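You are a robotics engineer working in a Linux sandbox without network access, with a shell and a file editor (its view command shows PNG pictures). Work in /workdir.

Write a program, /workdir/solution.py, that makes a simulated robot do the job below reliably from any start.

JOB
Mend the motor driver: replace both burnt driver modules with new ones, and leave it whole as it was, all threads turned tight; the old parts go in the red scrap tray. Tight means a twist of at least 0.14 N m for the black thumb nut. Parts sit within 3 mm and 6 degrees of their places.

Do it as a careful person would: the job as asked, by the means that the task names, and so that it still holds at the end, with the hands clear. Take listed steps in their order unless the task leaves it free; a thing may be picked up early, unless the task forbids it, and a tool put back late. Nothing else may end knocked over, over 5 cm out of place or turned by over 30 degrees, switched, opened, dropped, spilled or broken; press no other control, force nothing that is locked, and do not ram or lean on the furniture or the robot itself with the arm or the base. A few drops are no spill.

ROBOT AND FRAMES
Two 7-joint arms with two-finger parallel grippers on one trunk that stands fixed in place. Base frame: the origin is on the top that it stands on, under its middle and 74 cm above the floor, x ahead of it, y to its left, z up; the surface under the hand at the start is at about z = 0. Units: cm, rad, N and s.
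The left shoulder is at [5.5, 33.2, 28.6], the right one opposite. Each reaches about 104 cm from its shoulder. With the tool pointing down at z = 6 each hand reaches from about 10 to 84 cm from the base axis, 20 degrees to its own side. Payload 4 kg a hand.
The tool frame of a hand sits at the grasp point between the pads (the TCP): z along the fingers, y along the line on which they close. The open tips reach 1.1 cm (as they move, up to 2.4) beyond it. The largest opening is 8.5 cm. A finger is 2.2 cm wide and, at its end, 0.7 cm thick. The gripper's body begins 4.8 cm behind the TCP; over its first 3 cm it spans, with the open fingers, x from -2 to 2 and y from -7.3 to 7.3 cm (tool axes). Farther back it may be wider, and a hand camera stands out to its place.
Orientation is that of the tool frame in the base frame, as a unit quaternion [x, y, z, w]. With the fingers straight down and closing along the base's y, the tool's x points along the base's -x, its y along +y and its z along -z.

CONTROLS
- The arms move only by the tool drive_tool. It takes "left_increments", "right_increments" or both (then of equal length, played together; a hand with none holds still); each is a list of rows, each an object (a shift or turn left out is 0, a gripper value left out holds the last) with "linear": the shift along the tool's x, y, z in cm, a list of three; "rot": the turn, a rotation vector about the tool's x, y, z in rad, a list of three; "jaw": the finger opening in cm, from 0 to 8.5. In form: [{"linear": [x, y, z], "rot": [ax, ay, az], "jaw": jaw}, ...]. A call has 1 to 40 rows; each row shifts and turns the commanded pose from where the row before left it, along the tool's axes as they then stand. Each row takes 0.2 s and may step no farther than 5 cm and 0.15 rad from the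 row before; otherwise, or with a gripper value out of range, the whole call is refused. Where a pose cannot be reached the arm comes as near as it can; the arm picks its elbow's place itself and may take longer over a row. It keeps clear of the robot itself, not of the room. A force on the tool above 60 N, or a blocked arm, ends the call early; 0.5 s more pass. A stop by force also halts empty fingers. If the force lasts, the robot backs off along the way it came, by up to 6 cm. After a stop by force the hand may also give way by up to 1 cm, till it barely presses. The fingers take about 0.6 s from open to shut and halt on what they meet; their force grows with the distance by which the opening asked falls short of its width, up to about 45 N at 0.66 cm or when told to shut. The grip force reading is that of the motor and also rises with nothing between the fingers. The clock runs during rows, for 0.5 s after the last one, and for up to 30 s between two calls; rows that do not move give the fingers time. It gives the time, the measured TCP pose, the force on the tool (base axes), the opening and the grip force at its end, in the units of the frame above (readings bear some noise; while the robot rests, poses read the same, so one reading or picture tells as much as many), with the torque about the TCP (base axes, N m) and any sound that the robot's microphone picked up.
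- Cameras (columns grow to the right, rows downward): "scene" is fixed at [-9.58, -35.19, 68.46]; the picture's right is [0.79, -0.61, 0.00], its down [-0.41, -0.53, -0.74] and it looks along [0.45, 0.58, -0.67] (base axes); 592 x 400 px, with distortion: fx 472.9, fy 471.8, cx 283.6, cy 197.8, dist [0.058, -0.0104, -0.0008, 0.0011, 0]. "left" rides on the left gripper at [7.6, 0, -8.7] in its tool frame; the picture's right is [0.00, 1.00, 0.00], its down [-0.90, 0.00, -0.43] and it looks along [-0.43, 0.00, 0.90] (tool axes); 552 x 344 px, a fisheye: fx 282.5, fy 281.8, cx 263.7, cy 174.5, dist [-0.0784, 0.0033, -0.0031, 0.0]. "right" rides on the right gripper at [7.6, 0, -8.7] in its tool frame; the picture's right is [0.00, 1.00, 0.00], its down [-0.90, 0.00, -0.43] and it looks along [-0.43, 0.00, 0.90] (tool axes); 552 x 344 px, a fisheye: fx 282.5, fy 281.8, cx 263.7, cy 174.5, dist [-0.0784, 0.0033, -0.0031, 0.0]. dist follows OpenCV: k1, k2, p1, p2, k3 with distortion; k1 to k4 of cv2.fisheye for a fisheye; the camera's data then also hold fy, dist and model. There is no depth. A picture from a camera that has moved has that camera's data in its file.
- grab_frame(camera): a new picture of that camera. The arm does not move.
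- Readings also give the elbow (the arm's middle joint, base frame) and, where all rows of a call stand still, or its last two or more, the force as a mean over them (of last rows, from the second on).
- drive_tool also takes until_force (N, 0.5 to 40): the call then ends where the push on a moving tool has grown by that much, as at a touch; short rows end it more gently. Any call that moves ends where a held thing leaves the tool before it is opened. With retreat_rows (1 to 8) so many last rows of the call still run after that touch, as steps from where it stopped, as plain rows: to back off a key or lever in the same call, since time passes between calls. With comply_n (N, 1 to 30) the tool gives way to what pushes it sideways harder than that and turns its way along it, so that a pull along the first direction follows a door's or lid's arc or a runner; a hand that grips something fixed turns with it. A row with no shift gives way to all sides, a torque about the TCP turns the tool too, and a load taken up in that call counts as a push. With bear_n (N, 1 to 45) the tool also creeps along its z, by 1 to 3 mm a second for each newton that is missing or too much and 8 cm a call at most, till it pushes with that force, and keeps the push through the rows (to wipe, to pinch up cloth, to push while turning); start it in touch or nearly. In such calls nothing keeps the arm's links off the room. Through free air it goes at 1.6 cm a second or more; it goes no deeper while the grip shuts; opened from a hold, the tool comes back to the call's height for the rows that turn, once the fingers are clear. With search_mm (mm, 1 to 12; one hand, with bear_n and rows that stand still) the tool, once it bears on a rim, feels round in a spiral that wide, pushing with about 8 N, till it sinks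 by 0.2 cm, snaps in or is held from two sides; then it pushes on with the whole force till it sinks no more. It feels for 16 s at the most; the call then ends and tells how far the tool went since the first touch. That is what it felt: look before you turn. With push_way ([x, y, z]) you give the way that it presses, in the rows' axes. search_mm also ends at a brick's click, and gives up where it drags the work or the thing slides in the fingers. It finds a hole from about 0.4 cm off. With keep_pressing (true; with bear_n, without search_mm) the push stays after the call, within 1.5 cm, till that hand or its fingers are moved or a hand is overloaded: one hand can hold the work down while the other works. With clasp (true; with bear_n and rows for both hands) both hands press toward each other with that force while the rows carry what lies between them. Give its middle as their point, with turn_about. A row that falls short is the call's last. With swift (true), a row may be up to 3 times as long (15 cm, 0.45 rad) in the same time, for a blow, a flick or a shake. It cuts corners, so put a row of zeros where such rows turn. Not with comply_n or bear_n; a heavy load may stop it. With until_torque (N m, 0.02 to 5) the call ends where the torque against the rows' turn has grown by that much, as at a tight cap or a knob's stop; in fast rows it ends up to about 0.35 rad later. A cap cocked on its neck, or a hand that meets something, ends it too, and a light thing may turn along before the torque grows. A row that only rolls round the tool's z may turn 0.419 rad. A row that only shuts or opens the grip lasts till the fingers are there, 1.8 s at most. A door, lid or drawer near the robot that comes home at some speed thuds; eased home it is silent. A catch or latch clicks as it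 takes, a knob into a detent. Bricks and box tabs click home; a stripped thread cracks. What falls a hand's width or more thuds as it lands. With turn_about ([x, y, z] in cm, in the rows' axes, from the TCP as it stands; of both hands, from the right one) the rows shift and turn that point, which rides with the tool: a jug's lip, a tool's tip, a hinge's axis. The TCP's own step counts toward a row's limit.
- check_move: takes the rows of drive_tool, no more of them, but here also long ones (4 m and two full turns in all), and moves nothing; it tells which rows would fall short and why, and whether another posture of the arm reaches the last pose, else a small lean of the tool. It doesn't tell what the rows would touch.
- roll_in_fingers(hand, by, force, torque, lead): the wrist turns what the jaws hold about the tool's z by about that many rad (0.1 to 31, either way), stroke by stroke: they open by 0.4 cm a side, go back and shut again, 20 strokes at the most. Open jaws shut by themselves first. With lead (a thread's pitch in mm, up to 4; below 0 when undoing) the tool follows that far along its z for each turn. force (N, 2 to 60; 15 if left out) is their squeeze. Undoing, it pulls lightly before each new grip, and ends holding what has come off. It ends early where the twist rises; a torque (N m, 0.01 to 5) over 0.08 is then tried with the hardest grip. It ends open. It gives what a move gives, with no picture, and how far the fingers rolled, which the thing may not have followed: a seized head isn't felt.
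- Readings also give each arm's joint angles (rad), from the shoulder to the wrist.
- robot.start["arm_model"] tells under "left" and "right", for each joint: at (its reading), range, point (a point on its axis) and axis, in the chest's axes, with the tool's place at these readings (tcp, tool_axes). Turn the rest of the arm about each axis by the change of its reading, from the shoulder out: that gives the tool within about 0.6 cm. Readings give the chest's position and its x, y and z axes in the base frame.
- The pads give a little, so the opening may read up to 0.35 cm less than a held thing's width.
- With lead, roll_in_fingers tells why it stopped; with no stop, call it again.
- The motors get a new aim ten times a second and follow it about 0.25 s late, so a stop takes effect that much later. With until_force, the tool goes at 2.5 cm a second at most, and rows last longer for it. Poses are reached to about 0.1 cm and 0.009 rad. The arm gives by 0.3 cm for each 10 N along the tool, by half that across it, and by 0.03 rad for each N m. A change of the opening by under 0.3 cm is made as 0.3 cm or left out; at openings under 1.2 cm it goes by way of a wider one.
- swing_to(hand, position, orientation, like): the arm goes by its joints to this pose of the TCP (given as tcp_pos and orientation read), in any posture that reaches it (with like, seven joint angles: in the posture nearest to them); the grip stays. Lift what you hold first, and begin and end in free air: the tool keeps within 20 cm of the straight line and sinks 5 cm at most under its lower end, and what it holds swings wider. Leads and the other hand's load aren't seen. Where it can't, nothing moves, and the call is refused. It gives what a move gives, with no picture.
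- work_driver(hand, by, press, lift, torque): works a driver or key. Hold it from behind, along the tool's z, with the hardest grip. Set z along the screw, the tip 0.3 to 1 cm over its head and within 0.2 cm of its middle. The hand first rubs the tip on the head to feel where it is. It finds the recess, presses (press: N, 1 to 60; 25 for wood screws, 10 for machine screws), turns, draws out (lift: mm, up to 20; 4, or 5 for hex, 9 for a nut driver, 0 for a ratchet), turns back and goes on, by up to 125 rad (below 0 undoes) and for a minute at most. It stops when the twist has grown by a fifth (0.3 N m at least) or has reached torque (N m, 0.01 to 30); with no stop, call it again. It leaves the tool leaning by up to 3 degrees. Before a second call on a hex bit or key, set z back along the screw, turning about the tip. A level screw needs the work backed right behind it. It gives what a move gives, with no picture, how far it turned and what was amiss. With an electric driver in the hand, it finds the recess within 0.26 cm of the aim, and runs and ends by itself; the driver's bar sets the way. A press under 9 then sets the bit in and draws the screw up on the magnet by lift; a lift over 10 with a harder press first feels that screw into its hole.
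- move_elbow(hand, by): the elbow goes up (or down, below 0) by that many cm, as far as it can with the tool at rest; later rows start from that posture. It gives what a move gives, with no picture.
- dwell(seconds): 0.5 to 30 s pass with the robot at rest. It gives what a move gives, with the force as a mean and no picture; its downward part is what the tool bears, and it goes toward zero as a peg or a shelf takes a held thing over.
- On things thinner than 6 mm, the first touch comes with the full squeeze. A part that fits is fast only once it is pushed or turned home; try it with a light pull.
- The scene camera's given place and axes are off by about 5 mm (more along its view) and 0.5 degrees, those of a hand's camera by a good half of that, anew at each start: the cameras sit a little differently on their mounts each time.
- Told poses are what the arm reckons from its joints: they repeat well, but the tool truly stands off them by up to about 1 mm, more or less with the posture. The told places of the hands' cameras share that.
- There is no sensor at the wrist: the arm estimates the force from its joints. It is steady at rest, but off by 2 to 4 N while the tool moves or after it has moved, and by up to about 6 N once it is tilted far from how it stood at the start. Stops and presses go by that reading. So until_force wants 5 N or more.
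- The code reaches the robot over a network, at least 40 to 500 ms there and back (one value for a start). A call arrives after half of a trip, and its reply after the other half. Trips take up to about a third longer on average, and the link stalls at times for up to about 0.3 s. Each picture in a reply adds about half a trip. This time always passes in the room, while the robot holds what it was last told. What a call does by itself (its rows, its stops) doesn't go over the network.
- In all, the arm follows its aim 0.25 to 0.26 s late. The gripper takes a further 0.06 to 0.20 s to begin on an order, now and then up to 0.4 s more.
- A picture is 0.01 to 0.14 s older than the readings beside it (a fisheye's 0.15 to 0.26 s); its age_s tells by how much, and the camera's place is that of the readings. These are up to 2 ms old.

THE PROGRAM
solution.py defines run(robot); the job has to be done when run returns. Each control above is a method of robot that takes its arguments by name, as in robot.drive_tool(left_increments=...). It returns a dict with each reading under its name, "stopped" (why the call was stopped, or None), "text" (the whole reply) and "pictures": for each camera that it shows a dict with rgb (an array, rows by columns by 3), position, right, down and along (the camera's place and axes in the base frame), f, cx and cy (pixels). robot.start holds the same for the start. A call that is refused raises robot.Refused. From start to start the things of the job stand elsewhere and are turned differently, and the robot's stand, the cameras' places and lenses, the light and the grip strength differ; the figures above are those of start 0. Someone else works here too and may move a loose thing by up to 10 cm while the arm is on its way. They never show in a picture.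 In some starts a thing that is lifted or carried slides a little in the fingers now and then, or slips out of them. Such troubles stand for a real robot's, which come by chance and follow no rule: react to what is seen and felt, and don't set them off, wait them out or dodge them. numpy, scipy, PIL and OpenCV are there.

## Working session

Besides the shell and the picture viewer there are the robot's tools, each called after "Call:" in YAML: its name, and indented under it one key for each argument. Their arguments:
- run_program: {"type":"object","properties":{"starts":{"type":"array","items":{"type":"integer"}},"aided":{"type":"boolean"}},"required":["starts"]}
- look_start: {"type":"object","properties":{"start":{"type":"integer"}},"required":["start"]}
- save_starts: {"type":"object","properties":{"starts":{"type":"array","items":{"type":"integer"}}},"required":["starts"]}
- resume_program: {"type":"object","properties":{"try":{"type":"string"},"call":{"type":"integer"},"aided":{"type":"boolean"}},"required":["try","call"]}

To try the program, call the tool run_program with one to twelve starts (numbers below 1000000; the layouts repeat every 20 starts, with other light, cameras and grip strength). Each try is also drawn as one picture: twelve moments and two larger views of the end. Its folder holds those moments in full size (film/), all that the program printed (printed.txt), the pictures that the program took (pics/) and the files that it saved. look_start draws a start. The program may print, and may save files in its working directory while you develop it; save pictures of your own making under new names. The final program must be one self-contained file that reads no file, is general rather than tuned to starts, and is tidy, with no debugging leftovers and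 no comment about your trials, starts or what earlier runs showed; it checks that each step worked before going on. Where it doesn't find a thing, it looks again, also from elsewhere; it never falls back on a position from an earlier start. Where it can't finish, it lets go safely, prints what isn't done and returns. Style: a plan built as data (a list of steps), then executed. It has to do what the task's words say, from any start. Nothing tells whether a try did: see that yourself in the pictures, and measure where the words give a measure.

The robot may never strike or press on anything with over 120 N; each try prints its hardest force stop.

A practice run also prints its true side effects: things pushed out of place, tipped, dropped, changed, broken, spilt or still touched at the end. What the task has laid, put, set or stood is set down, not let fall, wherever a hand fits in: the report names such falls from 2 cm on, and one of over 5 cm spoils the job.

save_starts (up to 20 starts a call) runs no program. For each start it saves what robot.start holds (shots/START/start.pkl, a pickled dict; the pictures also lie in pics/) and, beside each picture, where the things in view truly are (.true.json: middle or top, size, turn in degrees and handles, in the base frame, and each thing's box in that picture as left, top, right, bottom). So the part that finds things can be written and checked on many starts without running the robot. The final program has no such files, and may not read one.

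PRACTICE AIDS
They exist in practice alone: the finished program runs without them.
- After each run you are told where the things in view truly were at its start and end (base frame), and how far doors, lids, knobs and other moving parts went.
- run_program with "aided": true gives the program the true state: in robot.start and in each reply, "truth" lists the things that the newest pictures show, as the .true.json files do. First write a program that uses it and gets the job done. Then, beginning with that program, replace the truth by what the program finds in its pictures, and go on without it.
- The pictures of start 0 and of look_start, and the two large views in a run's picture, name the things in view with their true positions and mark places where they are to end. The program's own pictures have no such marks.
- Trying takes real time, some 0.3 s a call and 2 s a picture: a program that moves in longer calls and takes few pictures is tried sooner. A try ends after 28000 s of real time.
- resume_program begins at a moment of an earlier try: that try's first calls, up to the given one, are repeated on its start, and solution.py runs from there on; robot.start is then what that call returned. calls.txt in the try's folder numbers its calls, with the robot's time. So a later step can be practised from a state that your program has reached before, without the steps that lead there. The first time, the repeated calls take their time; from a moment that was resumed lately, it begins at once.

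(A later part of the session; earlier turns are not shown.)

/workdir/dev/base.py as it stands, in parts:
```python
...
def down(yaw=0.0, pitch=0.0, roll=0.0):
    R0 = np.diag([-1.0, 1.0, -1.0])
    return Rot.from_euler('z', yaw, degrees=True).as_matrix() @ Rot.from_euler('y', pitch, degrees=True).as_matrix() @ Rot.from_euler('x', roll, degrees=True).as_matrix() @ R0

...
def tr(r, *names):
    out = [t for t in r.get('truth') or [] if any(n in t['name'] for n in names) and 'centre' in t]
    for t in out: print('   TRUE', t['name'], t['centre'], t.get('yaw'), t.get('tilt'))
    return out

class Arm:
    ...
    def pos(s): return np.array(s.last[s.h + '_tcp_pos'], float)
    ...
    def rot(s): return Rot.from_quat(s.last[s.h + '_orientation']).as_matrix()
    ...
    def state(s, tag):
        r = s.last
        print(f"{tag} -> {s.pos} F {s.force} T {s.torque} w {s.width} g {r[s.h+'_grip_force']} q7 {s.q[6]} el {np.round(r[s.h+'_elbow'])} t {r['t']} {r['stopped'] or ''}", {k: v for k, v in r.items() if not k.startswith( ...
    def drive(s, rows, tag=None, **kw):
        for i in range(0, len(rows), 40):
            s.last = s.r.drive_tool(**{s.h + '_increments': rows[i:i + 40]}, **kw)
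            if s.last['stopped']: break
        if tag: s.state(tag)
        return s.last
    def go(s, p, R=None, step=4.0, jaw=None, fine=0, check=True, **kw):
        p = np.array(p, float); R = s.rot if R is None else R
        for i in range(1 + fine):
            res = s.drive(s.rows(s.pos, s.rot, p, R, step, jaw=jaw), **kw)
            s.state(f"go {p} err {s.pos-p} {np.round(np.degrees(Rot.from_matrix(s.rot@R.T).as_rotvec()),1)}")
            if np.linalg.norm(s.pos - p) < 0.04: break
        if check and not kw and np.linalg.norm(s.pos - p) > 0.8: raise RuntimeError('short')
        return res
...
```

Call:
run_program:
  starts: [9,3]
  aided: true

```text
start 9: the program crashed; ended at 218 s after 111 calls; force stops 1, the hardest at 63 N; side effects: driver base was pushed out of place; driver fans is still touched; driver guard is still touched; picture: runs/009_start9/film.png
truly, at the start (base frame, cm): heat sink middle [28.5, 2.0, 4.5], turned -90.0 degrees; fan block middle [28.5, 2.0, 6.0], turned -90.0 degrees; yellow fan guard middle [28.5, 2.0, 7.1], turned -90.0 degrees; red driver module middle [13.3, -15.0, 0.8], turned -76.0 degrees; red driver module middle [14.6, -22.2, 0.8], turned -39.0 degrees; black thumb nut middle [28.5, 9.8, 8.2], turned -90.0 degrees; black thumb nut middle [28.5, -5.8, 8.2], turned -90.0 degrees; red scrap tray top [32.0, -16.5, 1.4], turned -90.0 degrees; driver leaflet middle [54.7, -1.8, 13.3], turned -89.0 degrees; driver chassis middle [28.5, 2.0, 4.6], turned -90.0 degrees; repair fixture board middle [28.5, 4.0, 1.0], turned -90.0 degrees; red scrap tray middle [32.0, -16.5, 2.1], turned -90.0 degrees; yellow cloth middle [27.7, -40.8, 2.3], its own corners [[37.1, -39.8, 0.1], [33.1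, -46.1, 0.1], [22.2, -44.9, 0.1], [24.7, -31.2, 1.0]], 22% lying open
truly, at the end (base frame, cm): heat sink middle [31.5, 25.9, 4.6], turned 0.0 degrees; fan block middle [31.5, 25.9, 6.1], turned 0.0 degrees; yellow fan guard middle [31.6, 25.8, 7.4], turned 0.0 degrees; red driver module middle [13.3, -15.0, 0.8], turned -76.0 degrees; red driver module middle [14.6, -22.2, 0.8], turned -39.0 degrees; black thumb nut middle [23.8, 25.9, 8.8], turned 155.0 degrees; black thumb nut middle [39.4, 25.8, 8.7], turned -79.0 degrees; red scrap tray top [32.0, -16.5, 1.4], turned -90.0 degrees; driver chassis middle [31.5, 25.9, 4.7], turned 0.0 degrees; repair fixture board middle [28.5, 4.0, 1.0], turned -90.0 degrees; yellow cloth middle [27.7, -40.8, 2.3], its own corners [[37.1, -39.8, 0.1], [33.1, -46.1, 0.1], [22.2, -44.9, 0.1], [24.7, -31.2, 1.0]], 22% lying open; servo box middle [18.5, -66.0, 1.7], turned -87.0 degrees; logger box middle [2.5, -66.0, 2.0], turned -87.0 degrees; screen box middle [24.5, -83.0, 1.5], turned -87.0 degrees; carton leaflet middle [49.4, -80.0, 13.3], turned -90.0 degrees; driver leaflet middle [54.7, -1.8, 13.3], turned -89.0 degrees
ock [28.6, 2.1, 6.0] -91.0 0
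   TRUE yellow fan guard [28.6, 2.1, 7.1] -91.0 0
   TRUE black thumb nut [28.6, 9.9, 8.6] 65.0 0
   TRUE black thumb nut [28.5, -5.7, 8.7] -169.0 0
go [28.5  2.  11. ] err [-0.07  0.02 -0.07] [ 0.2  0.3 -0.3] -> [28.43  2.02 10.93] F [-1.5 -0.4  0. ] T [ 0.06 -0.25 -0.13] w 5.45 g 0.1 q7 -0.091 el [32. 26. 61.] t 209.9  {'hardest press of base, trunk or arm so far': '117 N', 'stops so far': 2}
go [28.5  2.   9. ] err [ 0.   -0.01  0.02] [-0.2  0.   0.3] -> [28.5   1.99  9.02] F [0.  0.3 1.7] T [ 0.01 -0.05 -0.06] w 5.45 g 0.1 q7 -0.138 el [32. 25. 61.] t 210.7  {'hardest press of base, trunk or arm so far': '117 N', 'stops so far': 2}
jaw 3.5 -> [28.48  2.    9.  ] F [-0.1  0.2  2.7] T [-0.08 -0.12 -0.03] w 4.44 g 46.4 q7 -0.14 el [32. 25. 61.] t 212.2  {'hardest press of base, trunk or arm so far': '117 N', 'stops so far': 2}
shift [0.  0.  2.2] -> [28.5   2.01 11.22] F [-1.7  1.  -5. ] T [-0.3  -0.4  -0.24] w 4.44 g 45.7 q7 -0.093 el [31. 26. 62.] t 213.5  {'hardest press of base, trunk or arm so far': '117 N', 'stops so far': 2}
   TRUE heat sink [28.6, 2.0, 6.3] -91.0 0
   TRUE fan block [28.6, 2.0, 7.8] -91.0 0
   TRUE yellow fan guard [28.5, 2.0, 9.3] -91.0 0
go [31.  21.  11.3] err [ 0.02 -0.01  0.04] [ 0.1 -0.2 -0.2] -> [31.02 20.99 11.34] F [-1.9  1.2 -6.4] T [-0.34 -0.5   0.15] w 4.44 g 46.1 q7 -0.867 el [20. 35. 68.] t 216.7  {'hardest press of base, trunk or arm so far': '117 N', 'stops so far': 2}
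go [31.  27.5  7. ] err [ 0.69 -1.58  2.01] [-2.4 -1.  -0.5] -> [31.69 25.92  9.01] F [-2.5  3.1  2.1] T [-0.27 -0.1   0.08] w 4.44 g 46.7 q7 -0.712 el [21. 38. 68.] t 217.9 stopped in row 2 (left hand): the force on the tool passed its limit at 63 N (the readings are from after the stop); the commanded pose is now the measured one {'hardest press of base, trunk or arm so far': '117 N', 'stops so far': '3, the hardest at 63 N'}
Traceback (most recent call last):
  File "solution.py", line 127, in run
    l.go(C + [2.5, y, 7.0], down(180))
    ~~~~^^^^^^^^^^^^^^^^^^^^^^^^^^^^^^
  File "solution.py", line 66, in go
    if check and not kw and np.linalg.norm(s.pos - p) > 0.8: raise RuntimeError('short')
                                                             ^^^^^^^^^^^^^^^^^^^^^^^^^^^
RuntimeError: short

start 3: the program crashed; ended at 213 s after 107 calls; force stops 0; side effects: driver guard is still touched; driver guard does not stay where it was left; driver burnt3 does not stay where it was left; driver nut1 does not stay where it was left; picture: runs/009_start3/film.png
truly, at the start (base frame, cm): heat sink middle [28.5, 17.0, 4.5], turned -90.0 degrees; fan block middle [28.5, 17.0, 6.0], turned -90.0 degrees; yellow fan guard middle [28.5, 17.0, 7.1], turned -90.0 degrees; red driver module middle [19.2, 3.2, 1.8], turned -79.0 degrees; red driver module middle [19.0, -12.3, 0.8], turned -140.0 degrees; black thumb nut middle [28.5, 24.8, 8.2], turned -90.0 degrees; black thumb nut middle [28.5, 9.2, 8.2], turned -90.0 degrees; red scrap tray top [30.6, 1.8, 1.4], turned 180.0 degrees; red scrap tray middle [30.6, 1.8, 2.1], turned 180.0 degrees; driver leaflet middle [54.5, 18.5, 13.3], turned -86.0 degrees; yellow cloth middle [27.7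, -25.8, 2.3], its own corners [[37.0, -24.8, 0.1], [33.1, -31.1, 0.1], [22.2, -29.9, 0.1], [24.7, -16.2, 1.0]], 22% lying open; driver chassis middle [28.5, 17.0, 4.6], turned -90.0 degrees; repair fixture board middle [28.5, 19.0, 1.0], turned -90.0 degrees
truly, at the end (base frame, cm): heat sink middle [36.1, 36.9, 5.3], turned -80.0 degrees; fan block middle [36.0, 36.9, 6.8], turned -80.0 degrees; yellow fan guard middle [34.7, 36.6, 7.7], turned -71.0 degrees; red driver module middle [28.0, 21.6, 1.8], turned -71.0 degrees; red driver module middle [19.0, -12.3, 0.8], turned -140.0 degrees; black thumb nut middle [43.7, 41.8, 1.7], turned 162.0 degrees; black thumb nut middle [37.2, 29.3, 9.5], turned 0.0 degrees; red scrap tray top [39.5, 21.8, 1.4], turned -172.0 degrees; repair fixture board middle [35.0, 38.5, 1.0], turned -82.0 degrees; driver chassis middle [36.1, 36.8, 5.4], turned -80.0 degrees; servo box middle [18.5, -51.0, 1.7], turned -87.0 degrees; red scrap tray middle [39.5, 21.8, 2.1], turned -172.0 degrees; screen box middle [24.5, -68.0, 1.5], turned -87.0 degrees; carton leaflet middle [49.4, -65.0, 13.3], turned -90.0 degrees; brown carton left top flap middle [14.5, -67.0, 0.8], turned to 0.0 degrees (shut 90.0, open 0.0); brown carton front top flap middle [14.9, -70.5, 0.2], turned to 0.0 degrees (shut 90.0, open 0.0)
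truly, parts that move: brown carton left top flap turns from 90 (shut) to 0 (open) degrees: 0 at the start, 0 to 0 on the way, 0 at the end; brown carton front top flap turns from 90 (shut) to 0 (open) degrees: 0 at the start, 0 to 0 on the way, 0 at the end
.2, 8.4] -36.0 0
go [28.5 17.  11. ] err [-0.02  0.04 -0.01] [ 0.2  0.2 -0.3] -> [28.48 17.04 10.99] F [ 0.5  1.1 -0.1] T [-0.08  0.02 -0.05] w 5.45 g 0.0 q7 0.679 el [19. 30. 69.] t 202.2  {'hardest press of base, trunk or arm so far': '69 N', 'stops so far': 10}
go [28.5 17.   9. ] err [ 0.05 -0.06 -0.02] [-0.2 -0.1  0.2] -> [28.55 16.94  8.98] F [ 0.4 -0.6  0.8] T [0.15 0.05 0.  ] w 5.45 g 0.0 q7 0.616 el [21. 29. 68.] t 203.2  {'hardest press of base, trunk or arm so far': '69 N', 'stops so far': 10}
go [28.5 17.   9. ] err [-0.02  0.01  0.04] [0.1 0.2 0.1] -> [28.48 17.01  9.04] F [-0.1 -1.2 -0.1] T [ 0.24  0.01 -0.09] w 5.45 g 0.1 q7 0.618 el [21. 29. 68.] t 204.2  {'hardest press of base, trunk or arm so far': '69 N', 'stops so far': 10}
jaw 3.5 -> [28.5  17.04  9.04] F [ 0.  -1.  -0.4] T [ 0.14  0.02 -0.16] w 4.39 g 55.9 q7 0.62 el [21. 29. 68.] t 206.0  {'hardest press of base, trunk or arm so far': '69 N', 'stops so far': 10}
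shift [0.  0.  2.2] -> [28.51 17.07 11.18] F [-0.2  0.7 -9.5] T [-0.08 -0.11 -0.21] w 4.39 g 55.7 q7 0.677 el [18. 30. 69.] t 207.8  {'hardest press of base, trunk or arm so far': '69 N', 'stops so far': 10}
   TRUE heat sink [28.5, 16.7, 5.6] -90.0 7
   TRUE fan block [28.5, 16.9, 7.2] -90.0 7
   TRUE yellow fan guard [28.5, 17.1, 9.2] -90.0 0
go [31.  36.  11.3] err [ 0.08 -0.03  0.02] [-0.5 -0.3 -0.3] -> [31.08 35.97 11.32] F [ 0.7 -0.7 -0.1] T [0.25 0.03 0.  ] w 3.52 g 0.8 q7 0.161 el [15. 35. 70.] t 211.4 stopped in row 12 (left hand): the held thing left the tool; the commanded pose is now the measured one {'hardest press of base, trunk or arm so far': '69 N', 'stops so far': 10}
go [31.  42.5  7. ] err [-1.04 -0.67  0.14] [-0.6  0.9 -0.8] -> [29.96 41.83  7.14] F [-15.7  -9.9   9. ] T [-0.09 -0.36 -0.29] w 3.89 g 5.1 q7 0.401 el [20. 39. 68.] t 212.7  {'hardest press of base, trunk or arm so far': '69 N', 'stops so far': 10}
Traceback (most recent call last):
  File "solution.py", line 127, in run
    l.go(C + [2.5, y, 7.0], down(180))
    ~~~~^^^^^^^^^^^^^^^^^^^^^^^^^^^^^^
  File "solution.py", line 66, in go
    if check and not kw and np.linalg.norm(s.pos - p) > 0.8: raise RuntimeError('short')
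                                                             ^^^^^^^^^^^^^^^^^^^^^^^^^^^
RuntimeError: short
```

```bash
cd /workdir; ls -l --time-style=full-iso runs/009*/*.pkl runs/009*/solution.py | awk '{print substr($7,1,8),$9}' | sort | awk 'NR%4==1'
```

```text
10:59:19 runs/009_start3/solution.py
11:03:05 runs/009_start9/nut0_up.pkl
11:08:43 runs/009_start3/guard_top.pkl
11:09:48 runs/009_start9/nut1_down.pkl
```

```bash
cd /workdir; f() { sed -e "s/{'hardest[^}]*}//" -e 's/the commanded pose is now the measured one//' $1 | cut -c1-260; }; f runs/009_start9/printed.txt | grep -v CHECK | head -52;  f runs/009_start9/printed.txt | grep CHECK | cut -c1-200
```

```text
   TRUE driver chassis [28.5, 2.0, 4.6] -90.0 0
   TRUE red driver module [13.3, -15.0, 0.8] -76.0 0
   TRUE red driver module [14.6, -22.2, 0.8] -39.0 0
go [ 30.59 -22.03  21.  ] err [-0.09 -0.03 -0.05] [-0.1 -0.1  0. ] -> [ 30.5  -22.06  20.95] F [-1.1  0.   0.1] T [-0.08 -0.08  0.18] w 8.53 g 0.1 q7 2.033 el [  8. -33.  71.] t 1.6  
go [ 28. -55.  21.] err [ 0.03  0.   -0.01] [ 0.1 -0.1 -0.3] -> [ 28.03 -55.    20.99] F [-0.8  1.2 -0.4] T [-0.21 -0.06  0.04] w 8.53 g 0.1 q7 1.494 el [ 13. -34.  70.] t 5.1  
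go [40.    5.53 21.  ] err [-0.01 -0.04 -0.07] [ 0.1  0.  -0.1] -> [39.99  5.49 20.93] F [ 0.  -1.   0.6] T [ 0.1  -0.08 -0.13] w 8.53 g 0.1 q7 1.665 el [21. 25. 67.] t 6.7  
go [28.5  2.  20. ] err [-0.03 -0.01  0.05] [-0.  -0.2  0. ] -> [28.47  1.99 20.05] F [-0.2 -0.3  1. ] T [ 0.06  0.01 -0.05] w 8.53 g 0.1 q7 0.583 el [15. 24. 69.] t 8.6  
go [28.5 -5.8 13. ] err [ 0.04 -0.06  0.  ] [ 0.1 -0.1 -0.1] -> [28.54 -5.86 13.  ] F [-0.1 -0.3  1.2] T [ 0.01  0.08 -0.12] w 2.95 g 0.0 q7 0.473 el [18. 15. 65.] t 11.4  
wind -> [28.58 -5.81 13.08] F [-0.7  1.8  1.2] T [-0.42 -0.03  0.16] w 2.95 g 0.0 q7 2.058 el [39. 23. 53.] t 13.8  
[ 0.337  0.958 -1.302  1.738  0.979  1.251  2.058]
go [28.5 -5.8 10.1] err [-0.12  0.   -0.11] [-0.  -0.1  0.3] -> [28.38 -5.8   9.99] F [-0.4  0.9  2. ] T [-0.17  0.1  -0.06] w 2.95 g 0.1 q7 2.018 el [39. 22. 52.] t 14.8  
go [28.5 -5.8 10.1] err [ 0.15 -0.02  0.06] [-0.  -0.1  0.3] -> [28.65 -5.82 10.16] F [0.2 0.5 2.2] T [-0.16  0.14  0.04] w 2.95 g 0.0 q7 2.025 el [39. 22. 52.] t 15.6  
go [28.5 -5.8 10.1] err [-0.09  0.01 -0.04] [ 0.3  0.2 -0.3] -> [28.41 -5.79 10.06] F [0.2 0.5 2.3] T [-0.05  0.05 -0.09] w 2.95 g 0.0 q7 2.032 el [39. 21. 52.] t 16.3  
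go [28.5 -5.8 10.1] err [0.04 0.   0.09] [-0.  -0.1 -0.3] -> [28.54 -5.8  10.19] F [-0.6  0.9  2. ] T [-0.22 -0.04 -0.12] w 2.95 g 0.0 q7 2.03 el [39. 22. 52.] t 17.1  
stroke0 -> [28.55 -5.76 10.21] F [-0.6  1.8  3.9] T [-0.16  0.14  0.11] w 1.88 g 47.0 q7 -1.129 el [ 1.  0. 55.] t 21.6  
[ 1.754  0.883  1.216  1.831 -0.934  1.134 -1.129]
back -> [28.56 -5.8  10.2 ] F [-0.8  0.5 -0.3] T [-0.08  0.01  0.07] w 2.76 g 0.1 q7 1.206 el [37. 22. 55.] t 25.7  
stroke1 -> [28.48 -5.78 10.29] F [-2.7  2.6  2.5] T [-0.19 -0.23  0.02] w 1.88 g 46.6 q7 -1.189 el [ 0.  0. 54.] t 29.8  
[ 1.768  0.902  1.251  1.829 -0.953  1.161 -1.189]
back -> [28.61 -5.77 10.32] F [-1.   1.  -0.4] T [-0.08 -0.21  0.04] w 2.67 g 0.1 q7 1.185 el [37. 21. 55.] t 33.9  
stroke2 -> [28.56 -5.79 10.28] F [-1.1  1.2 -0.2] T [-0.2 -0.2 -0.1] w 1.92 g 46.8 q7 -1.225 el [ 2.  1. 56.] t 38.0  
[ 1.74   0.852  1.173  1.829 -0.899  1.101 -1.225]
back -> [28.59 -5.75 10.43] F [-0.5 -0.1  0. ] T [ 0.04 -0.19  0.03] w 2.67 g 0.1 q7 1.222 el [37. 22. 55.] t 42.1  
stroke3 -> [28.52 -5.74 10.41] F [-1.1  4.   0.9] T [-0.02 -0.19 -0.01] w 1.92 g 46.1 q7 -1.201 el [ 1.  1. 55.] t 46.2  
[ 1.758  0.88   1.222  1.827 -0.929  1.141 -1.201]
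back -> [28.54 -5.82 10.53] F [-1.2  1.3 -0.2] T [-0.16 -0.12 -0.11] w 2.67 g 0.0 q7 1.22 el [36. 21. 55.] t 50.3  
stroke4 -> [28.57 -5.81 10.57] F [-2.5  1.5  2.5] T [-0.23 -0.11 -0.03] w 1.92 g 46.8 q7 -1.241 el [ 1.  1. 56.] t 54.4  
[ 1.749  0.859  1.194  1.826 -0.904  1.119 -1.241]
shift [0.  0.  0.4] -> [28.56 -5.75 10.69] F [-1.4  1.7 -4.8] T [-0.27 -0.31 -0.07] w 1.92 g 47.0 q7 -1.239 el [ 1.  1. 56.] t 55.2  
shift [ 0.   0.  -0.4] -> [28.56 -5.81 10.56] F [-2.6 -0.5  2.8] T [ 0.12 -0.45 -0.04] w 1.92 g 47.2 q7 -1.244 el [ 1.  1. 56.] t 56.0  
back -> [28.65 -5.83 10.62] F [-0.8 -0.3  2.7] T [ 0.24 -0.09 -0.08] w 2.72 g 0.0 q7 1.182 el [38. 22. 53.] t 60.1  
stroke5 -> [28.49 -5.72 10.66] F [-1.2  5.4  4.1] T [-0.39  0.01 -0.2 ] w 1.88 g 46.3 q7 -1.194 el [ 1.  1. 56.] t 63.9  
[ 1.745  0.848  1.182  1.826 -0.89   1.112 -1.194]
shift [0.  0.  0.4] -> [28.49 -5.76 10.73] F [-0.7  3.2 -3.7] T [-0.38  0.05 -0.13] w 1.88 g 46.3 q7 -1.194 el [ 1.  1. 56.] t 64.7  
shift [ 0.   0.  -0.4] -> [28.52 -5.79 10.65] F [-1.3  4.8  2.6] T [-0.33  0.03 -0.23] w 1.88 g 47.0 q7 -1.196 el [ 1.  1. 56.] t 65.5  
back -> [28.56 -5.78 10.67] F [0.1 0.5 2.3] T [-0.08 -0.27 -0.11] w 2.72 g 0.1 q7 1.216 el [38. 22. 54.] t 69.9  
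stroke6 -> [28.59 -5.84 10.74] F [ 0.4 -0.5  1.5] T [-0.18  0.26 -0.05] w 1.92 g 46.6 q7 -1.19 el [ 1.  1. 55.] t 74.0  
[ 1.756  0.866  1.211  1.826 -0.915  1.133 -1.19 ]
shift [0.  0.  0.4] -> [28.47 -5.75 10.87] F [-0.8  0.4 -4.4] T [-0.47 -0.02  0.01] w 1.92 g 46.3 q7 -1.189 el [ 1.  1. 56.] t 74.8  
shift [ 0.   0.  -0.4] -> [28.56 -5.82 10.76] F [-0.7  2.2  2. ] T [-0.28 -0.05 -0.07] w 1.92 g 46.9 q7 -1.194 el [ 1.  1. 55.] t 75.5  
back -> [28.63 -5.8  10.84] F [-0.2  1.1  0.1] T [-0.11 -0.11 -0.05] w 2.72 g 0.0 q7 1.234 el [36. 22. 55.] t 79.8  
stroke7 -> [28.43 -5.75 10.85] F [-1.7  3.3  3.4] T [-0.09 -0.29 -0.05] w 1.92 g 47.0 q7 -1.237 el [ 1.  1. 55.] t 83.9  
[ 1.761  0.867  1.218  1.822 -0.909  1.141 -1.237]
shift [0.  0.  0.4] -> [28.55 -5.72 10.97] F [-1.6  0.8 -4.8] T [-0.12 -0.34 -0.11] w 1.92 g 46.8 q7 -1.236 el [ 1.  1. 56.] t 84.7  
shift [ 0.   0.  -0.4] -> [28.54 -5.8  10.85] F [-1.5  1.   1.8] T [ 0.12 -0.28  0.03] w 1.92 g 46.3 q7 -1.241 el [ 1.  1. 55.] t 85.5  
back -> [28.56 -5.78 10.88] F [-0.9  1.4  0.6] T [-0.32 -0.18 -0.05] w 2.72 g 0.0 q7 1.204 el [38. 22. 54.] t 89.6  
stroke8 -> [28.59 -5.74 10.91] F [-1.6  1.9  2.4] T [-0.36 -0.35  0.  ] w 1.88 g 46.6 q7 -1.175 el [ 0.  0. 55.] t 93.6  
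[ 1.773  0.894  1.262  1.824 -0.941  1.169 -1.175]
shift [0.  0.  0.4] -> [28.53 -5.7  11.01] F [-1.9  1.7 -3.4] T [-0.29 -0.33  0.02] w 1.88 g 46.8 q7 -1.173 el [ 0.  0. 55.] t 94.4  
shift [ 0.   0.  -0.4] -> [28.58 -5.77 10.89] F [-2.7  0.9  1.9] T [-0.26 -0.22  0.13] w 1.88 g 47.0 q7 -1.178 el [ 0.  0. 54.] t 95.2  
back -> [28.59 -5.82 10.98] F [-2.5  1.6  1.3] T [-0.13 -0.59 -0.18] w 2.72 g 0.1 q7 1.203 el [37. 22. 55.] t 99.2  
shift [0.  0.  1.5] -> [28.55 -5.76 12.48] F [-2.   2.1  1.9] T [-0.25 -0.32  0.08] w 2.72 g 0.0 q7 1.216 el [36. 22. 56.] t 100.0  
CHECK [ 13.3 -15.    3.4] 0 every row is in reach ['stopped', 'text', 'every row is in reach', 'truth', 'pictures']
CHECK [ 13.3 -15.    3.4] 45 every row is in reach ['stopped', 'text', 'every row is in reach', 'truth', 'pictures']
CHECK [ 13.3 -15.    3.4] 90 every row is in reach ['stopped', 'text', 'every row is in reach', 'truth', 'pictures']
CHECK [ 13.3 -15.    3.4] 135 every row is in reach ['stopped', 'text', 'every row is in reach', 'truth', 'pictures']
CHECK [ 13.3 -15.    3.4] 180 every row is in reach ['stopped', 'text', 'every row is in reach', 'truth', 'pictures']
CHECK [ 13.3 -15.    3.4] 225 every row is in reach ['stopped', 'text', 'every row is in reach', 'truth', 'pictures']
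CHECK [ 13.3 -15.    3.4] 270 every row is in reach ['stopped', 'text', 'every row is in reach', 'truth', 'pictures']
CHECK [ 13.3 -15.    3.4] 315 every row is in reach ['stopped', 'text', 'every row is in reach', 'truth', 'pictures']
CHECK [ 14.6 -22.2   3.4] 0 left hand would fall short: row 4 (row 4: the arm would meet the other arm; short by 0.3 cm and 0.017 rad; another posture of the arm reaches the last pose) ['stopped', 'te
CHECK [ 14.6 -22.2   3.4] 45 left hand would fall short: row 2, 3 (row 2: the arm would meet the other arm; short by 1.9 cm and 0.052 rad; no clear posture reaches the last pose from here; it does wit
CHECK [ 14.6 -22.2   3.4] 90 left hand would fall short: row 1 (row 1: the arm would meet the other arm; short by 0.6 cm and 0.0 rad; another posture of the arm reaches the last pose) ['stopped', 'tex
CHECK [ 14.6 -22.2   3.4] 135 every row is in reach ['stopped', 'text', 'every row is in reach', 'truth', 'pictures']
CHECK [ 14.6 -22.2   3.4] 180 every row is in reach ['stopped', 'text', 'every row is in reach', 'truth', 'pictures']
CHECK [ 14.6 -22.2   3.4] 225 every row is in reach ['stopped', 'text', 'every row is in reach', 'truth', 'pictures']
CHECK [ 14.6 -22.2   3.4] 270 every row is in reach ['stopped', 'text', 'every row is in reach', 'truth', 'pictures']
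CHECK [ 14.6 -22.2   3.4] 315 every row is in reach ['stopped', 'text', 'every row is in reach', 'truth', 'pictures']
```

```bash
cd /workdir; f() { sed -e "s/{'hardest[^}]*}//" -e 's/the commanded pose is now the measured one//' $1 | cut -c1-300; }; f runs/009_start9/printed.txt | grep -i "stopped"; echo; f runs/009_start3/printed.txt | grep -i "stopped" | head -12
```

```text
CHECK [ 13.3 -15.    3.4] 0 every row is in reach ['stopped', 'text', 'every row is in reach', 'truth', 'pictures']
CHECK [ 13.3 -15.    3.4] 45 every row is in reach ['stopped', 'text', 'every row is in reach', 'truth', 'pictures']
CHECK [ 13.3 -15.    3.4] 90 every row is in reach ['stopped', 'text', 'every row is in reach', 'truth', 'pictures']
CHECK [ 13.3 -15.    3.4] 135 every row is in reach ['stopped', 'text', 'every row is in reach', 'truth', 'pictures']
CHECK [ 13.3 -15.    3.4] 180 every row is in reach ['stopped', 'text', 'every row is in reach', 'truth', 'pictures']
CHECK [ 13.3 -15.    3.4] 225 every row is in reach ['stopped', 'text', 'every row is in reach', 'truth', 'pictures']
CHECK [ 13.3 -15.    3.4] 270 every row is in reach ['stopped', 'text', 'every row is in reach', 'truth', 'pictures']
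CHECK [ 13.3 -15.    3.4] 315 every row is in reach ['stopped', 'text', 'every row is in reach', 'truth', 'pictures']
CHECK [ 14.6 -22.2   3.4] 0 left hand would fall short: row 4 (row 4: the arm would meet the other arm; short by 0.3 cm and 0.017 rad; another posture of the arm reaches the last pose) ['stopped', 'text', 'left hand would fall short', 'truth', 'pictures']
CHECK [ 14.6 -22.2   3.4] 45 left hand would fall short: row 2, 3 (row 2: the arm would meet the other arm; short by 1.9 cm and 0.052 rad; no clear posture reaches the last pose from here; it does with the tool turned by [-0.262, 0.0, 0.0] rad about the base axes) ['stopped', 'text', 'left hand woul
CHECK [ 14.6 -22.2   3.4] 90 left hand would fall short: row 1 (row 1: the arm would meet the other arm; short by 0.6 cm and 0.0 rad; another posture of the arm reaches the last pose) ['stopped', 'text', 'left hand would fall short', 'truth', 'pictures']
CHECK [ 14.6 -22.2   3.4] 135 every row is in reach ['stopped', 'text', 'every row is in reach', 'truth', 'pictures']
CHECK [ 14.6 -22.2   3.4] 180 every row is in reach ['stopped', 'text', 'every row is in reach', 'truth', 'pictures']
CHECK [ 14.6 -22.2   3.4] 225 every row is in reach ['stopped', 'text', 'every row is in reach', 'truth', 'pictures']
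CHECK [ 14.6 -22.2   3.4] 270 every row is in reach ['stopped', 'text', 'every row is in reach', 'truth', 'pictures']
CHECK [ 14.6 -22.2   3.4] 315 every row is in reach ['stopped', 'text', 'every row is in reach', 'truth', 'pictures']
shift [ 0.   0.  -1.3] -> [37.57 -1.84  3.42] F [-2.1  1.9  1.7] T [-0.25 -0.42  0.03] w 2.72 g 0.1 q7 0.073 el [36. 21. 55.] t 105.3 stopped in row 1 (left hand): the force on the tool changed by as much as was asked; the commanded pose now lies on the row's line, as far along as the tool got 
wind -> [28.82  9.93 13.22] F [-0.8  1.5  0.1] T [-0.23 -0.34  0.08] w 3.0 g 0.1 q7 1.808 el [38. 38. 56.] t 112.8 stopped in row 7 (left hand): the arm was blocked (upper arm on something outside);  {'the left upper arm leant on something, up to 29 N': '', 'stops so far': 1}
back -> [29.22  9.94 11.2 ] F [-1.3  1.5  4.1] T [-0.36 -0.34 -0.12] w 2.72 g 0.0 q7 0.703 el [39. 37. 54.] t 154.4 stopped in row 12 (left hand): the arm was blocked (upper arm on something outside);  {'the left upper arm leant on something, up to 118 N': '', 'hardest press of base, trunk or arm so
shift [ 0.   0.  -1.3] -> [37.48  5.89  3.39] F [-1.5  0.   2.4] T [-0.08 -0.22  0.17] w 2.72 g 0.2 q7 0.021 el [37. 28. 56.] t 201.4 stopped in row 1 (left hand): the force on the tool changed by as much as was asked; the commanded pose now lies on the row's line, as far along as the tool got 
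go [31.  27.5  7. ] err [ 0.69 -1.58  2.01] [-2.4 -1.  -0.5] -> [31.69 25.92  9.01] F [-2.5  3.1  2.1] T [-0.27 -0.1   0.08] w 4.44 g 46.7 q7 -0.712 el [21. 38. 68.] t 217.9 stopped in row 2 (left hand): the force on the tool passed its limit at 63 N (the readings are from after the stop);  

CHECK [19.2  3.2  4.4] 0 every row is in reach ['stopped', 'text', 'every row is in reach', 'truth', 'pictures']
CHECK [19.2  3.2  4.4] 45 every row is in reach ['stopped', 'text', 'every row is in reach', 'truth', 'pictures']
CHECK [19.2  3.2  4.4] 90 every row is in reach ['stopped', 'text', 'every row is in reach', 'truth', 'pictures']
CHECK [19.2  3.2  4.4] 135 every row is in reach ['stopped', 'text', 'every row is in reach', 'truth', 'pictures']
CHECK [19.2  3.2  4.4] 180 every row is in reach ['stopped', 'text', 'every row is in reach', 'truth', 'pictures']
CHECK [19.2  3.2  4.4] 225 every row is in reach ['stopped', 'text', 'every row is in reach', 'truth', 'pictures']
CHECK [19.2  3.2  4.4] 270 every row is in reach ['stopped', 'text', 'every row is in reach', 'truth', 'pictures']
CHECK [19.2  3.2  4.4] 315 every row is in reach ['stopped', 'text', 'every row is in reach', 'truth', 'pictures']
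CHECK [ 19.  -12.3   3.4] 0 every row is in reach ['stopped', 'text', 'every row is in reach', 'truth', 'pictures']
CHECK [ 19.  -12.3   3.4] 45 every row is in reach ['stopped', 'text', 'every row is in reach', 'truth', 'pictures']
CHECK [ 19.  -12.3   3.4] 90 every row is in reach ['stopped', 'text', 'every row is in reach', 'truth', 'pictures']
CHECK [ 19.  -12.3   3.4] 135 every row is in reach ['stopped', 'text', 'every row is in reach', 'truth', 'pictures']
```

```bash
cd /workdir; cat >> dev/base.py <<'EOF'
    def wind(s, q7, tag='wind'):
        sg = 1 if s.h == 'left' else -1
        q = s.q; d = sg * (q7 - q[6]); q[6] = q7
        R = s.rot @ Rot.from_euler('z', d).as_matrix(); p = s.pos; t = s.last['t']; q0 = s.q
        s.last = s.r.swing_to(hand=s.h, position=p.tolist(), orientation=Rot.from_matrix(R).as_quat().tolist(), like=q.tolist())
        s.state(f"{tag} dt {s.last['t']-t:.1f} dp {s.pos-p} dq {s.q-q0}")
    def face(s, R):
        sg = 1 if s.h == 'left' else -1
        z0, z1 = s.rot[:, 2], R[:, 2]
        ax = np.cross(z0, z1); sw = ax / (np.linalg.norm(ax) + 1e-12) * np.arctan2(np.linalg.norm(ax), z0 @ z1)
        M = (Rot.from_rotvec(sw).as_matrix() @ s.rot).T @ R
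        q7 = (s.q[6] + sg * np.arctan2(M[1, 0], M[0, 0]) + np.pi) % (2 * np.pi) - np.pi
        if abs(q7 - s.q[6]) > 0.25: s.wind(np.clip(q7, -2.9, 2.9))
    def elbow(s, by):
        p = s.pos
        s.last = s.r.move_elbow(hand=s.h, by=by); s.state(f'elbow dp {s.pos-p} q {s.q}')
EOF
cat > dev/e6.py <<'EOF'
def run(robot):
    a = Arm(robot, 'right'); l = Arm(robot, 'left')
    C = np.array(tr(robot.start, 'chassis')[0]['centre']) * [1, 1, 0]
    a.go([min(a.pos[0], 38), a.pos[1], 21]); a.wind(0.0)
    a.go([28, -55, 21]); a.elbow(20)
    l.go([min(l.pos[0], 38), l.pos[1], 21]); l.face(down(90)); l.elbow(20)
    l.go(C + [0, 7.8, 14], down(90), jaw=2.9); l.elbow(20)
    for q in (2.9, -2.9, 2.9, 0): l.wind(q)
    p0 = l.pos
    for i in range(4):
        l.drive([{}]); print('still', l.pos - p0)
    for d in [0.02, 0.02, 0.02, 0.05, 0.05, 0.1, 0.1, -0.02, -0.02, -0.05, -0.05, -0.1, -0.1, 0.3, -0.3]:
        p = l.pos
        l.drive([{'linear': (l.rot.T @ [d, 0, 0]).tolist()}]); print('step', d, l.pos - p, l.pos - p0)
    for d in [0.5, -0.5, 0.5, -0.5, 0.5, -0.5]:
        p = l.pos
        l.drive([{'linear': (l.rot.T @ [0, d / 4, 0]).tolist()}] * 4); print('step y', d, l.pos - p, l.pos - p0)
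    for d in [2, -2, 2, -2, 2, -2]:
        p = l.pos
        l.drive([{'linear': (l.rot.T @ [0, 0, d / 4]).tolist()}] * 4); print('step z', d, l.pos - p, l.pos - p0)
EOF
cat dev/base.py dev/e6.py > solution.py
```

```text
(no output)
```

Call:
run_program:
  starts: [3]
  aided: true

```text
start 3: the program ran to its end; ended at 116 s after 44 calls; force stops 1, the hardest at 74 N; side effects: none; picture: runs/010_start3/film.png
truly, at the start (base frame, cm): heat sink middle [28.5, 17.0, 4.5], turned -90.0 degrees; fan block middle [28.5, 17.0, 6.0], turned -90.0 degrees; yellow fan guard middle [28.5, 17.0, 7.1], turned -90.0 degrees; red driver module middle [19.2, 3.2, 1.8], turned -79.0 degrees; red driver module middle [19.0, -12.3, 0.8], turned -140.0 degrees; black thumb nut middle [28.5, 24.8, 8.2], turned -90.0 degrees; black thumb nut middle [28.5, 9.2, 8.2], turned -90.0 degrees; red scrap tray top [30.6, 1.8, 1.4], turned 180.0 degrees; red scrap tray middle [30.6, 1.8, 2.1], turned 180.0 degrees; driver leaflet middle [54.5, 18.5, 13.3], turned -86.0 degrees; yellow cloth middle [27.7, -25.8, 2.3], its own corners [[37.0, -24.8, 0.1], [33.1, -31.1, 0.1], [22.2, -29.9, 0.1], [24.7, -16.2, 1.0]], 22% lying open; driver chassis middle [28.5, 17.0, 4.6], turned -90.0 degrees; repair fixture board middle [28.5, 19.0, 1.0], turned -90.0 degrees
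truly, at the end (base frame, cm): heat sink middle [28.5, 17.0, 4.5], turned -90.0 degrees; fan block middle [28.5, 17.0, 6.0], turned -90.0 degrees; yellow fan guard middle [28.5, 17.0, 7.1], turned -90.0 degrees; red driver module middle [19.2, 3.2, 1.8], turned -79.0 degrees; red driver module middle [19.0, -12.3, 0.8], turned -140.0 degrees; black thumb nut middle [28.5, 24.8, 8.2], turned -90.0 degrees; black thumb nut middle [28.5, 9.2, 8.2], turned -90.0 degrees; red scrap tray top [30.6, 1.8, 1.4], turned 180.0 degrees; repair fixture board middle [28.5, 19.0, 1.0], turned -90.0 degrees; driver chassis middle [28.5, 17.0, 4.6], turned -90.0 degrees; servo box middle [18.5, -51.0, 1.7], turned -87.0 degrees; screen box middle [24.5, -68.0, 1.5], turned -87.0 degrees; carton leaflet middle [49.4, -65.0, 13.3], turned -90.0 degrees; red scrap tray middle [30.6, 1.8, 2.1], turned 180.0 degrees; driver leaflet middle [54.5, 18.5, 13.3], turned -86.0 degrees; brown carton left top flap middle [14.5, -67.0, 0.8], turned to 0.0 degrees (shut 90.0, open 0.0)
truly, parts that move: brown carton left top flap turns from 90 (shut) to 0 (open) degrees: 0 at the start, 0 to 0 on the way, 0 at the end
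4  0.602  2.395 -0.122  0.644  1.379] -> [28.48 24.8  14.03] F [ 0.8  0.9 -1.3] T [-0.1   0.18 -0.1 ] w 2.92 g 0.0 q7 1.379 el [10. 29. 70.] t 29.3  {'stops so far': '1, the hardest at 74 N'}
wind dt 5.2 dp [ 0.   -0.01  0.06] dq [-0.072 -0.007 -0.084 -0.002  0.024 -0.002  1.489] -> [28.48 24.79 14.09] F [-0.4 -1.3 -1.5] T [ 0.28 -0.07 -0.21] w 2.92 g 0.0 q7 2.868 el [10. 29. 70.] t 34.5  {'stops so far': '1, the hardest at 74 N'}
wind dt 17.6 dp [0.01 0.   0.  ] dq [ 0.025  0.004  0.03  -0.004 -0.01   0.006 -5.755] -> [28.49 24.79 14.09] F [-0.5 -0.2  0.2] T [ 0.1  -0.11 -0.09] w 2.92 g 0.1 q7 -2.887 el [10. 29. 70.] t 52.1  {'stops so far': '1, the hardest at 74 N'}
wind dt 17.6 dp [ 0.01 -0.01 -0.05] dq [-0.122 -0.004 -0.136  0.     0.024 -0.007  5.753] -> [28.5  24.78 14.04] F [1.  0.2 1. ] T [ 0.09  0.14 -0.04] w 2.92 g 0.1 q7 2.866 el [11. 30. 70.] t 69.7  {'stops so far': '1, the hardest at 74 N'}
wind dt 9.3 dp [0.01 0.   0.  ] dq [-0.007  0.002 -0.007 -0.001  0.002  0.001 -2.866] -> [28.51 24.78 14.04] F [ 0.8 -0.3 -0.9] T [ 0.14  0.13 -0.11] w 2.92 g 0.1 q7 0.0 el [11. 30. 70.] t 79.0  {'stops so far': '1, the hardest at 74 N'}
still [0. 0. 0.]
still [0. 0. 0.]
still [0. 0. 0.]
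still [0. 0. 0.]
step 0.02 [0. 0. 0.] [0. 0. 0.]
step 0.02 [0. 0. 0.] [0. 0. 0.]
step 0.02 [0. 0. 0.] [0. 0. 0.]
step 0.05 [ 0.09 -0.05 -0.03] [ 0.09 -0.05 -0.03]
step 0.05 [0.06 0.07 0.01] [ 0.15  0.02 -0.02]
step 0.1 [ 0.07 -0.05 -0.03] [ 0.22 -0.03 -0.05]
step 0.1 [0.13 0.04 0.  ] [ 0.35  0.01 -0.05]
step -0.02 [-0.01  0.    0.  ] [ 0.34  0.01 -0.05]
step -0.02 [0. 0. 0.] [ 0.34  0.01 -0.05]
step -0.05 [-0.13 -0.01  0.01] [ 0.21  0.   -0.04]
step -0.05 [ 0.05  0.02 -0.01] [ 0.26  0.02 -0.05]
step -0.1 [-0.15 -0.06  0.  ] [ 0.11 -0.04 -0.05]
step -0.1 [-0.06  0.07  0.  ] [ 0.05  0.03 -0.05]
step 0.3 [ 0.22 -0.02 -0.01] [ 0.27  0.01 -0.06]
step -0.3 [-0.22 -0.03  0.08] [ 0.05 -0.02  0.02]
step y 0.5 [ 0.    0.54 -0.02] [0.05 0.52 0.  ]
step y -0.5 [-0.01 -0.51 -0.03] [ 0.04  0.01 -0.03]
step y 0.5 [-0.07  0.51  0.01] [-0.03  0.52 -0.02]
step y -0.5 [ 0.06 -0.5  -0.01] [ 0.03  0.02 -0.03]
step y 0.5 [-0.01  0.51  0.08] [0.02 0.53 0.05]
step y -0.5 [-0.04 -0.56 -0.09] [-0.02 -0.03 -0.04]
step z 2 [0.02 0.   1.99] [ 0.   -0.03  1.95]
step z -2 [-0.01  0.02 -1.95] [-0.01 -0.01  0.  ]
step z 2 [0.   0.02 2.01] [-0.01  0.01  2.01]
step z -2 [-0.01  0.   -2.  ] [-0.02  0.01  0.01]
step z 2 [ 0.01 -0.01  2.04] [-0.01  0.    2.05]
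step z -2 [-0.03  0.04 -2.1 ] [-0.04  0.04 -0.05]
```

```bash
cd /workdir; head -16 runs/010_start3/printed.txt | cut -c1-250
```

```text
   TRUE driver chassis [28.5, 17.0, 4.6] -90.0 0
go [38.   -4.45 21.  ] err [-0.02  0.04  0.05] [-0.  -0.2  0.1] -> [37.98 -4.41 21.05] F [ 1.5 -0.2 -1.2] T [-0.04  0.3   0.05] w 8.51 g 0.0 q7 2.262 el [ 21. -26.  67.] t 1.3  
wind dt 7.4 dp [-0.02  0.02 -0.02] dq [ 0.013 -0.002  0.014  0.    -0.006  0.    -2.255] -> [37.96 -4.39 21.03] F [-0.6 -0.1  0.1] T [ 0.   -0.09 -0.02] w 8.51 g 0.1 q7 0.007 el [ 21. -26.  67.] t 8.7  
go [ 28. -55.  21.] err [-0.02  0.03 -0.11] [0. 0. 0.] -> [ 27.98 -54.97  20.89] F [0.  1.  0.7] T [-0.23  0.07 -0.03] w 8.51 g 0.0 q7 1.728 el [ 10. -36.  70.] t 12.3  
elbow dp [-0.01 -0.01 -0.01] q [-0.56   0.127  0.26   2.077 -0.042  0.937  1.726] -> [ 27.97 -54.98  20.88] F [0.3 0.7 0.4] T [-0.18  0.04  0.  ] w 8.51 g 0.0 q7 1.726 el [ 10. -36.  70.] t 13.3  
go [38.   41.71 21.  ] err [ 0.    0.01 -0.02] [-0.  -0.1  0. ] -> [38.   41.72 20.98] F [ 0.   0.4 -1.2] T [-0.07 -0.02 -0.12] w 8.51 g 0.1 q7 -2.374 el [18. 23. 68.] t 14.8  
wind dt 6.3 dp [-3.87  1.19 -0.87] dq [ 0.192 -0.178  0.206  0.184  0.082 -0.192  1.344] -> [34.13 42.91 20.11] F [-0.4 -1.8  1. ] T [ 0.35 -0.07 -0.08] w 8.51 g 0.1 q7 -1.03 el [12. 27. 70.] t 21.1 stopped (left hand): the force on the tool passed i
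elbow dp [-0.08 -0.15  0.08] q [ 0.785  0.129  1.306  2.196 -0.23   0.867 -1.145] -> [34.05 42.76 20.19] F [-0.7 -1.3  0. ] T [ 0.26 -0.13 -0.08] w 8.51 g 0.1 q7 -1.145 el [11. 29. 70.] t 22.5  {'stops so far': '1, the hardest at 74 N'}
go [28.5 24.8 14. ] err [-0.02  0.    0.03] [0.2 0.2 0.1] -> [28.48 24.8  14.03] F [ 0.7  0.8 -1.2] T [-0.09  0.17 -0.1 ] w 2.92 g 0.0 q7 1.379 el [10. 29. 70.] t 28.2  {'stops so far': '1, the hardest at 74 N'}
elbow dp [0. 0. 0.] q [ 0.885  0.134  0.602  2.395 -0.122  0.644  1.379] -> [28.48 24.8  14.03] F [ 0.8  0.9 -1.3] T [-0.1   0.18 -0.1 ] w 2.92 g 0.0 q7 1.379 el [10. 29. 70.] t 29.3  {'stops so far': '1, the hardest at 74 N'}
wind dt 5.2 dp [ 0.   -0.01  0.06] dq [-0.072 -0.007 -0.084 -0.002  0.024 -0.002  1.489] -> [28.48 24.79 14.09] F [-0.4 -1.3 -1.5] T [ 0.28 -0.07 -0.21] w 2.92 g 0.0 q7 2.868 el [10. 29. 70.] t 34.5  {'stops so far': '1, the hardest at 74 N'}
wind dt 17.6 dp [0.01 0.   0.  ] dq [ 0.025  0.004  0.03  -0.004 -0.01   0.006 -5.755] -> [28.49 24.79 14.09] F [-0.5 -0.2  0.2] T [ 0.1  -0.11 -0.09] w 2.92 g 0.1 q7 -2.887 el [10. 29. 70.] t 52.1  {'stops so far': '1, the hardest at 74 N'}
wind dt 17.6 dp [ 0.01 -0.01 -0.05] dq [-0.122 -0.004 -0.136  0.     0.024 -0.007  5.753] -> [28.5  24.78 14.04] F [1.  0.2 1. ] T [ 0.09  0.14 -0.04] w 2.92 g 0.1 q7 2.866 el [11. 30. 70.] t 69.7  {'stops so far': '1, the hardest at 74 N'}
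wind dt 9.3 dp [0.01 0.   0.  ] dq [-0.007  0.002 -0.007 -0.001  0.002  0.001 -2.866] -> [28.51 24.78 14.04] F [ 0.8 -0.3 -0.9] T [ 0.14  0.13 -0.11] w 2.92 g 0.1 q7 0.0 el [11. 30. 70.] t 79.0  {'stops so far': '1, the hardest at 74 N'}
still [0. 0. 0.]
still [0. 0. 0.]
```

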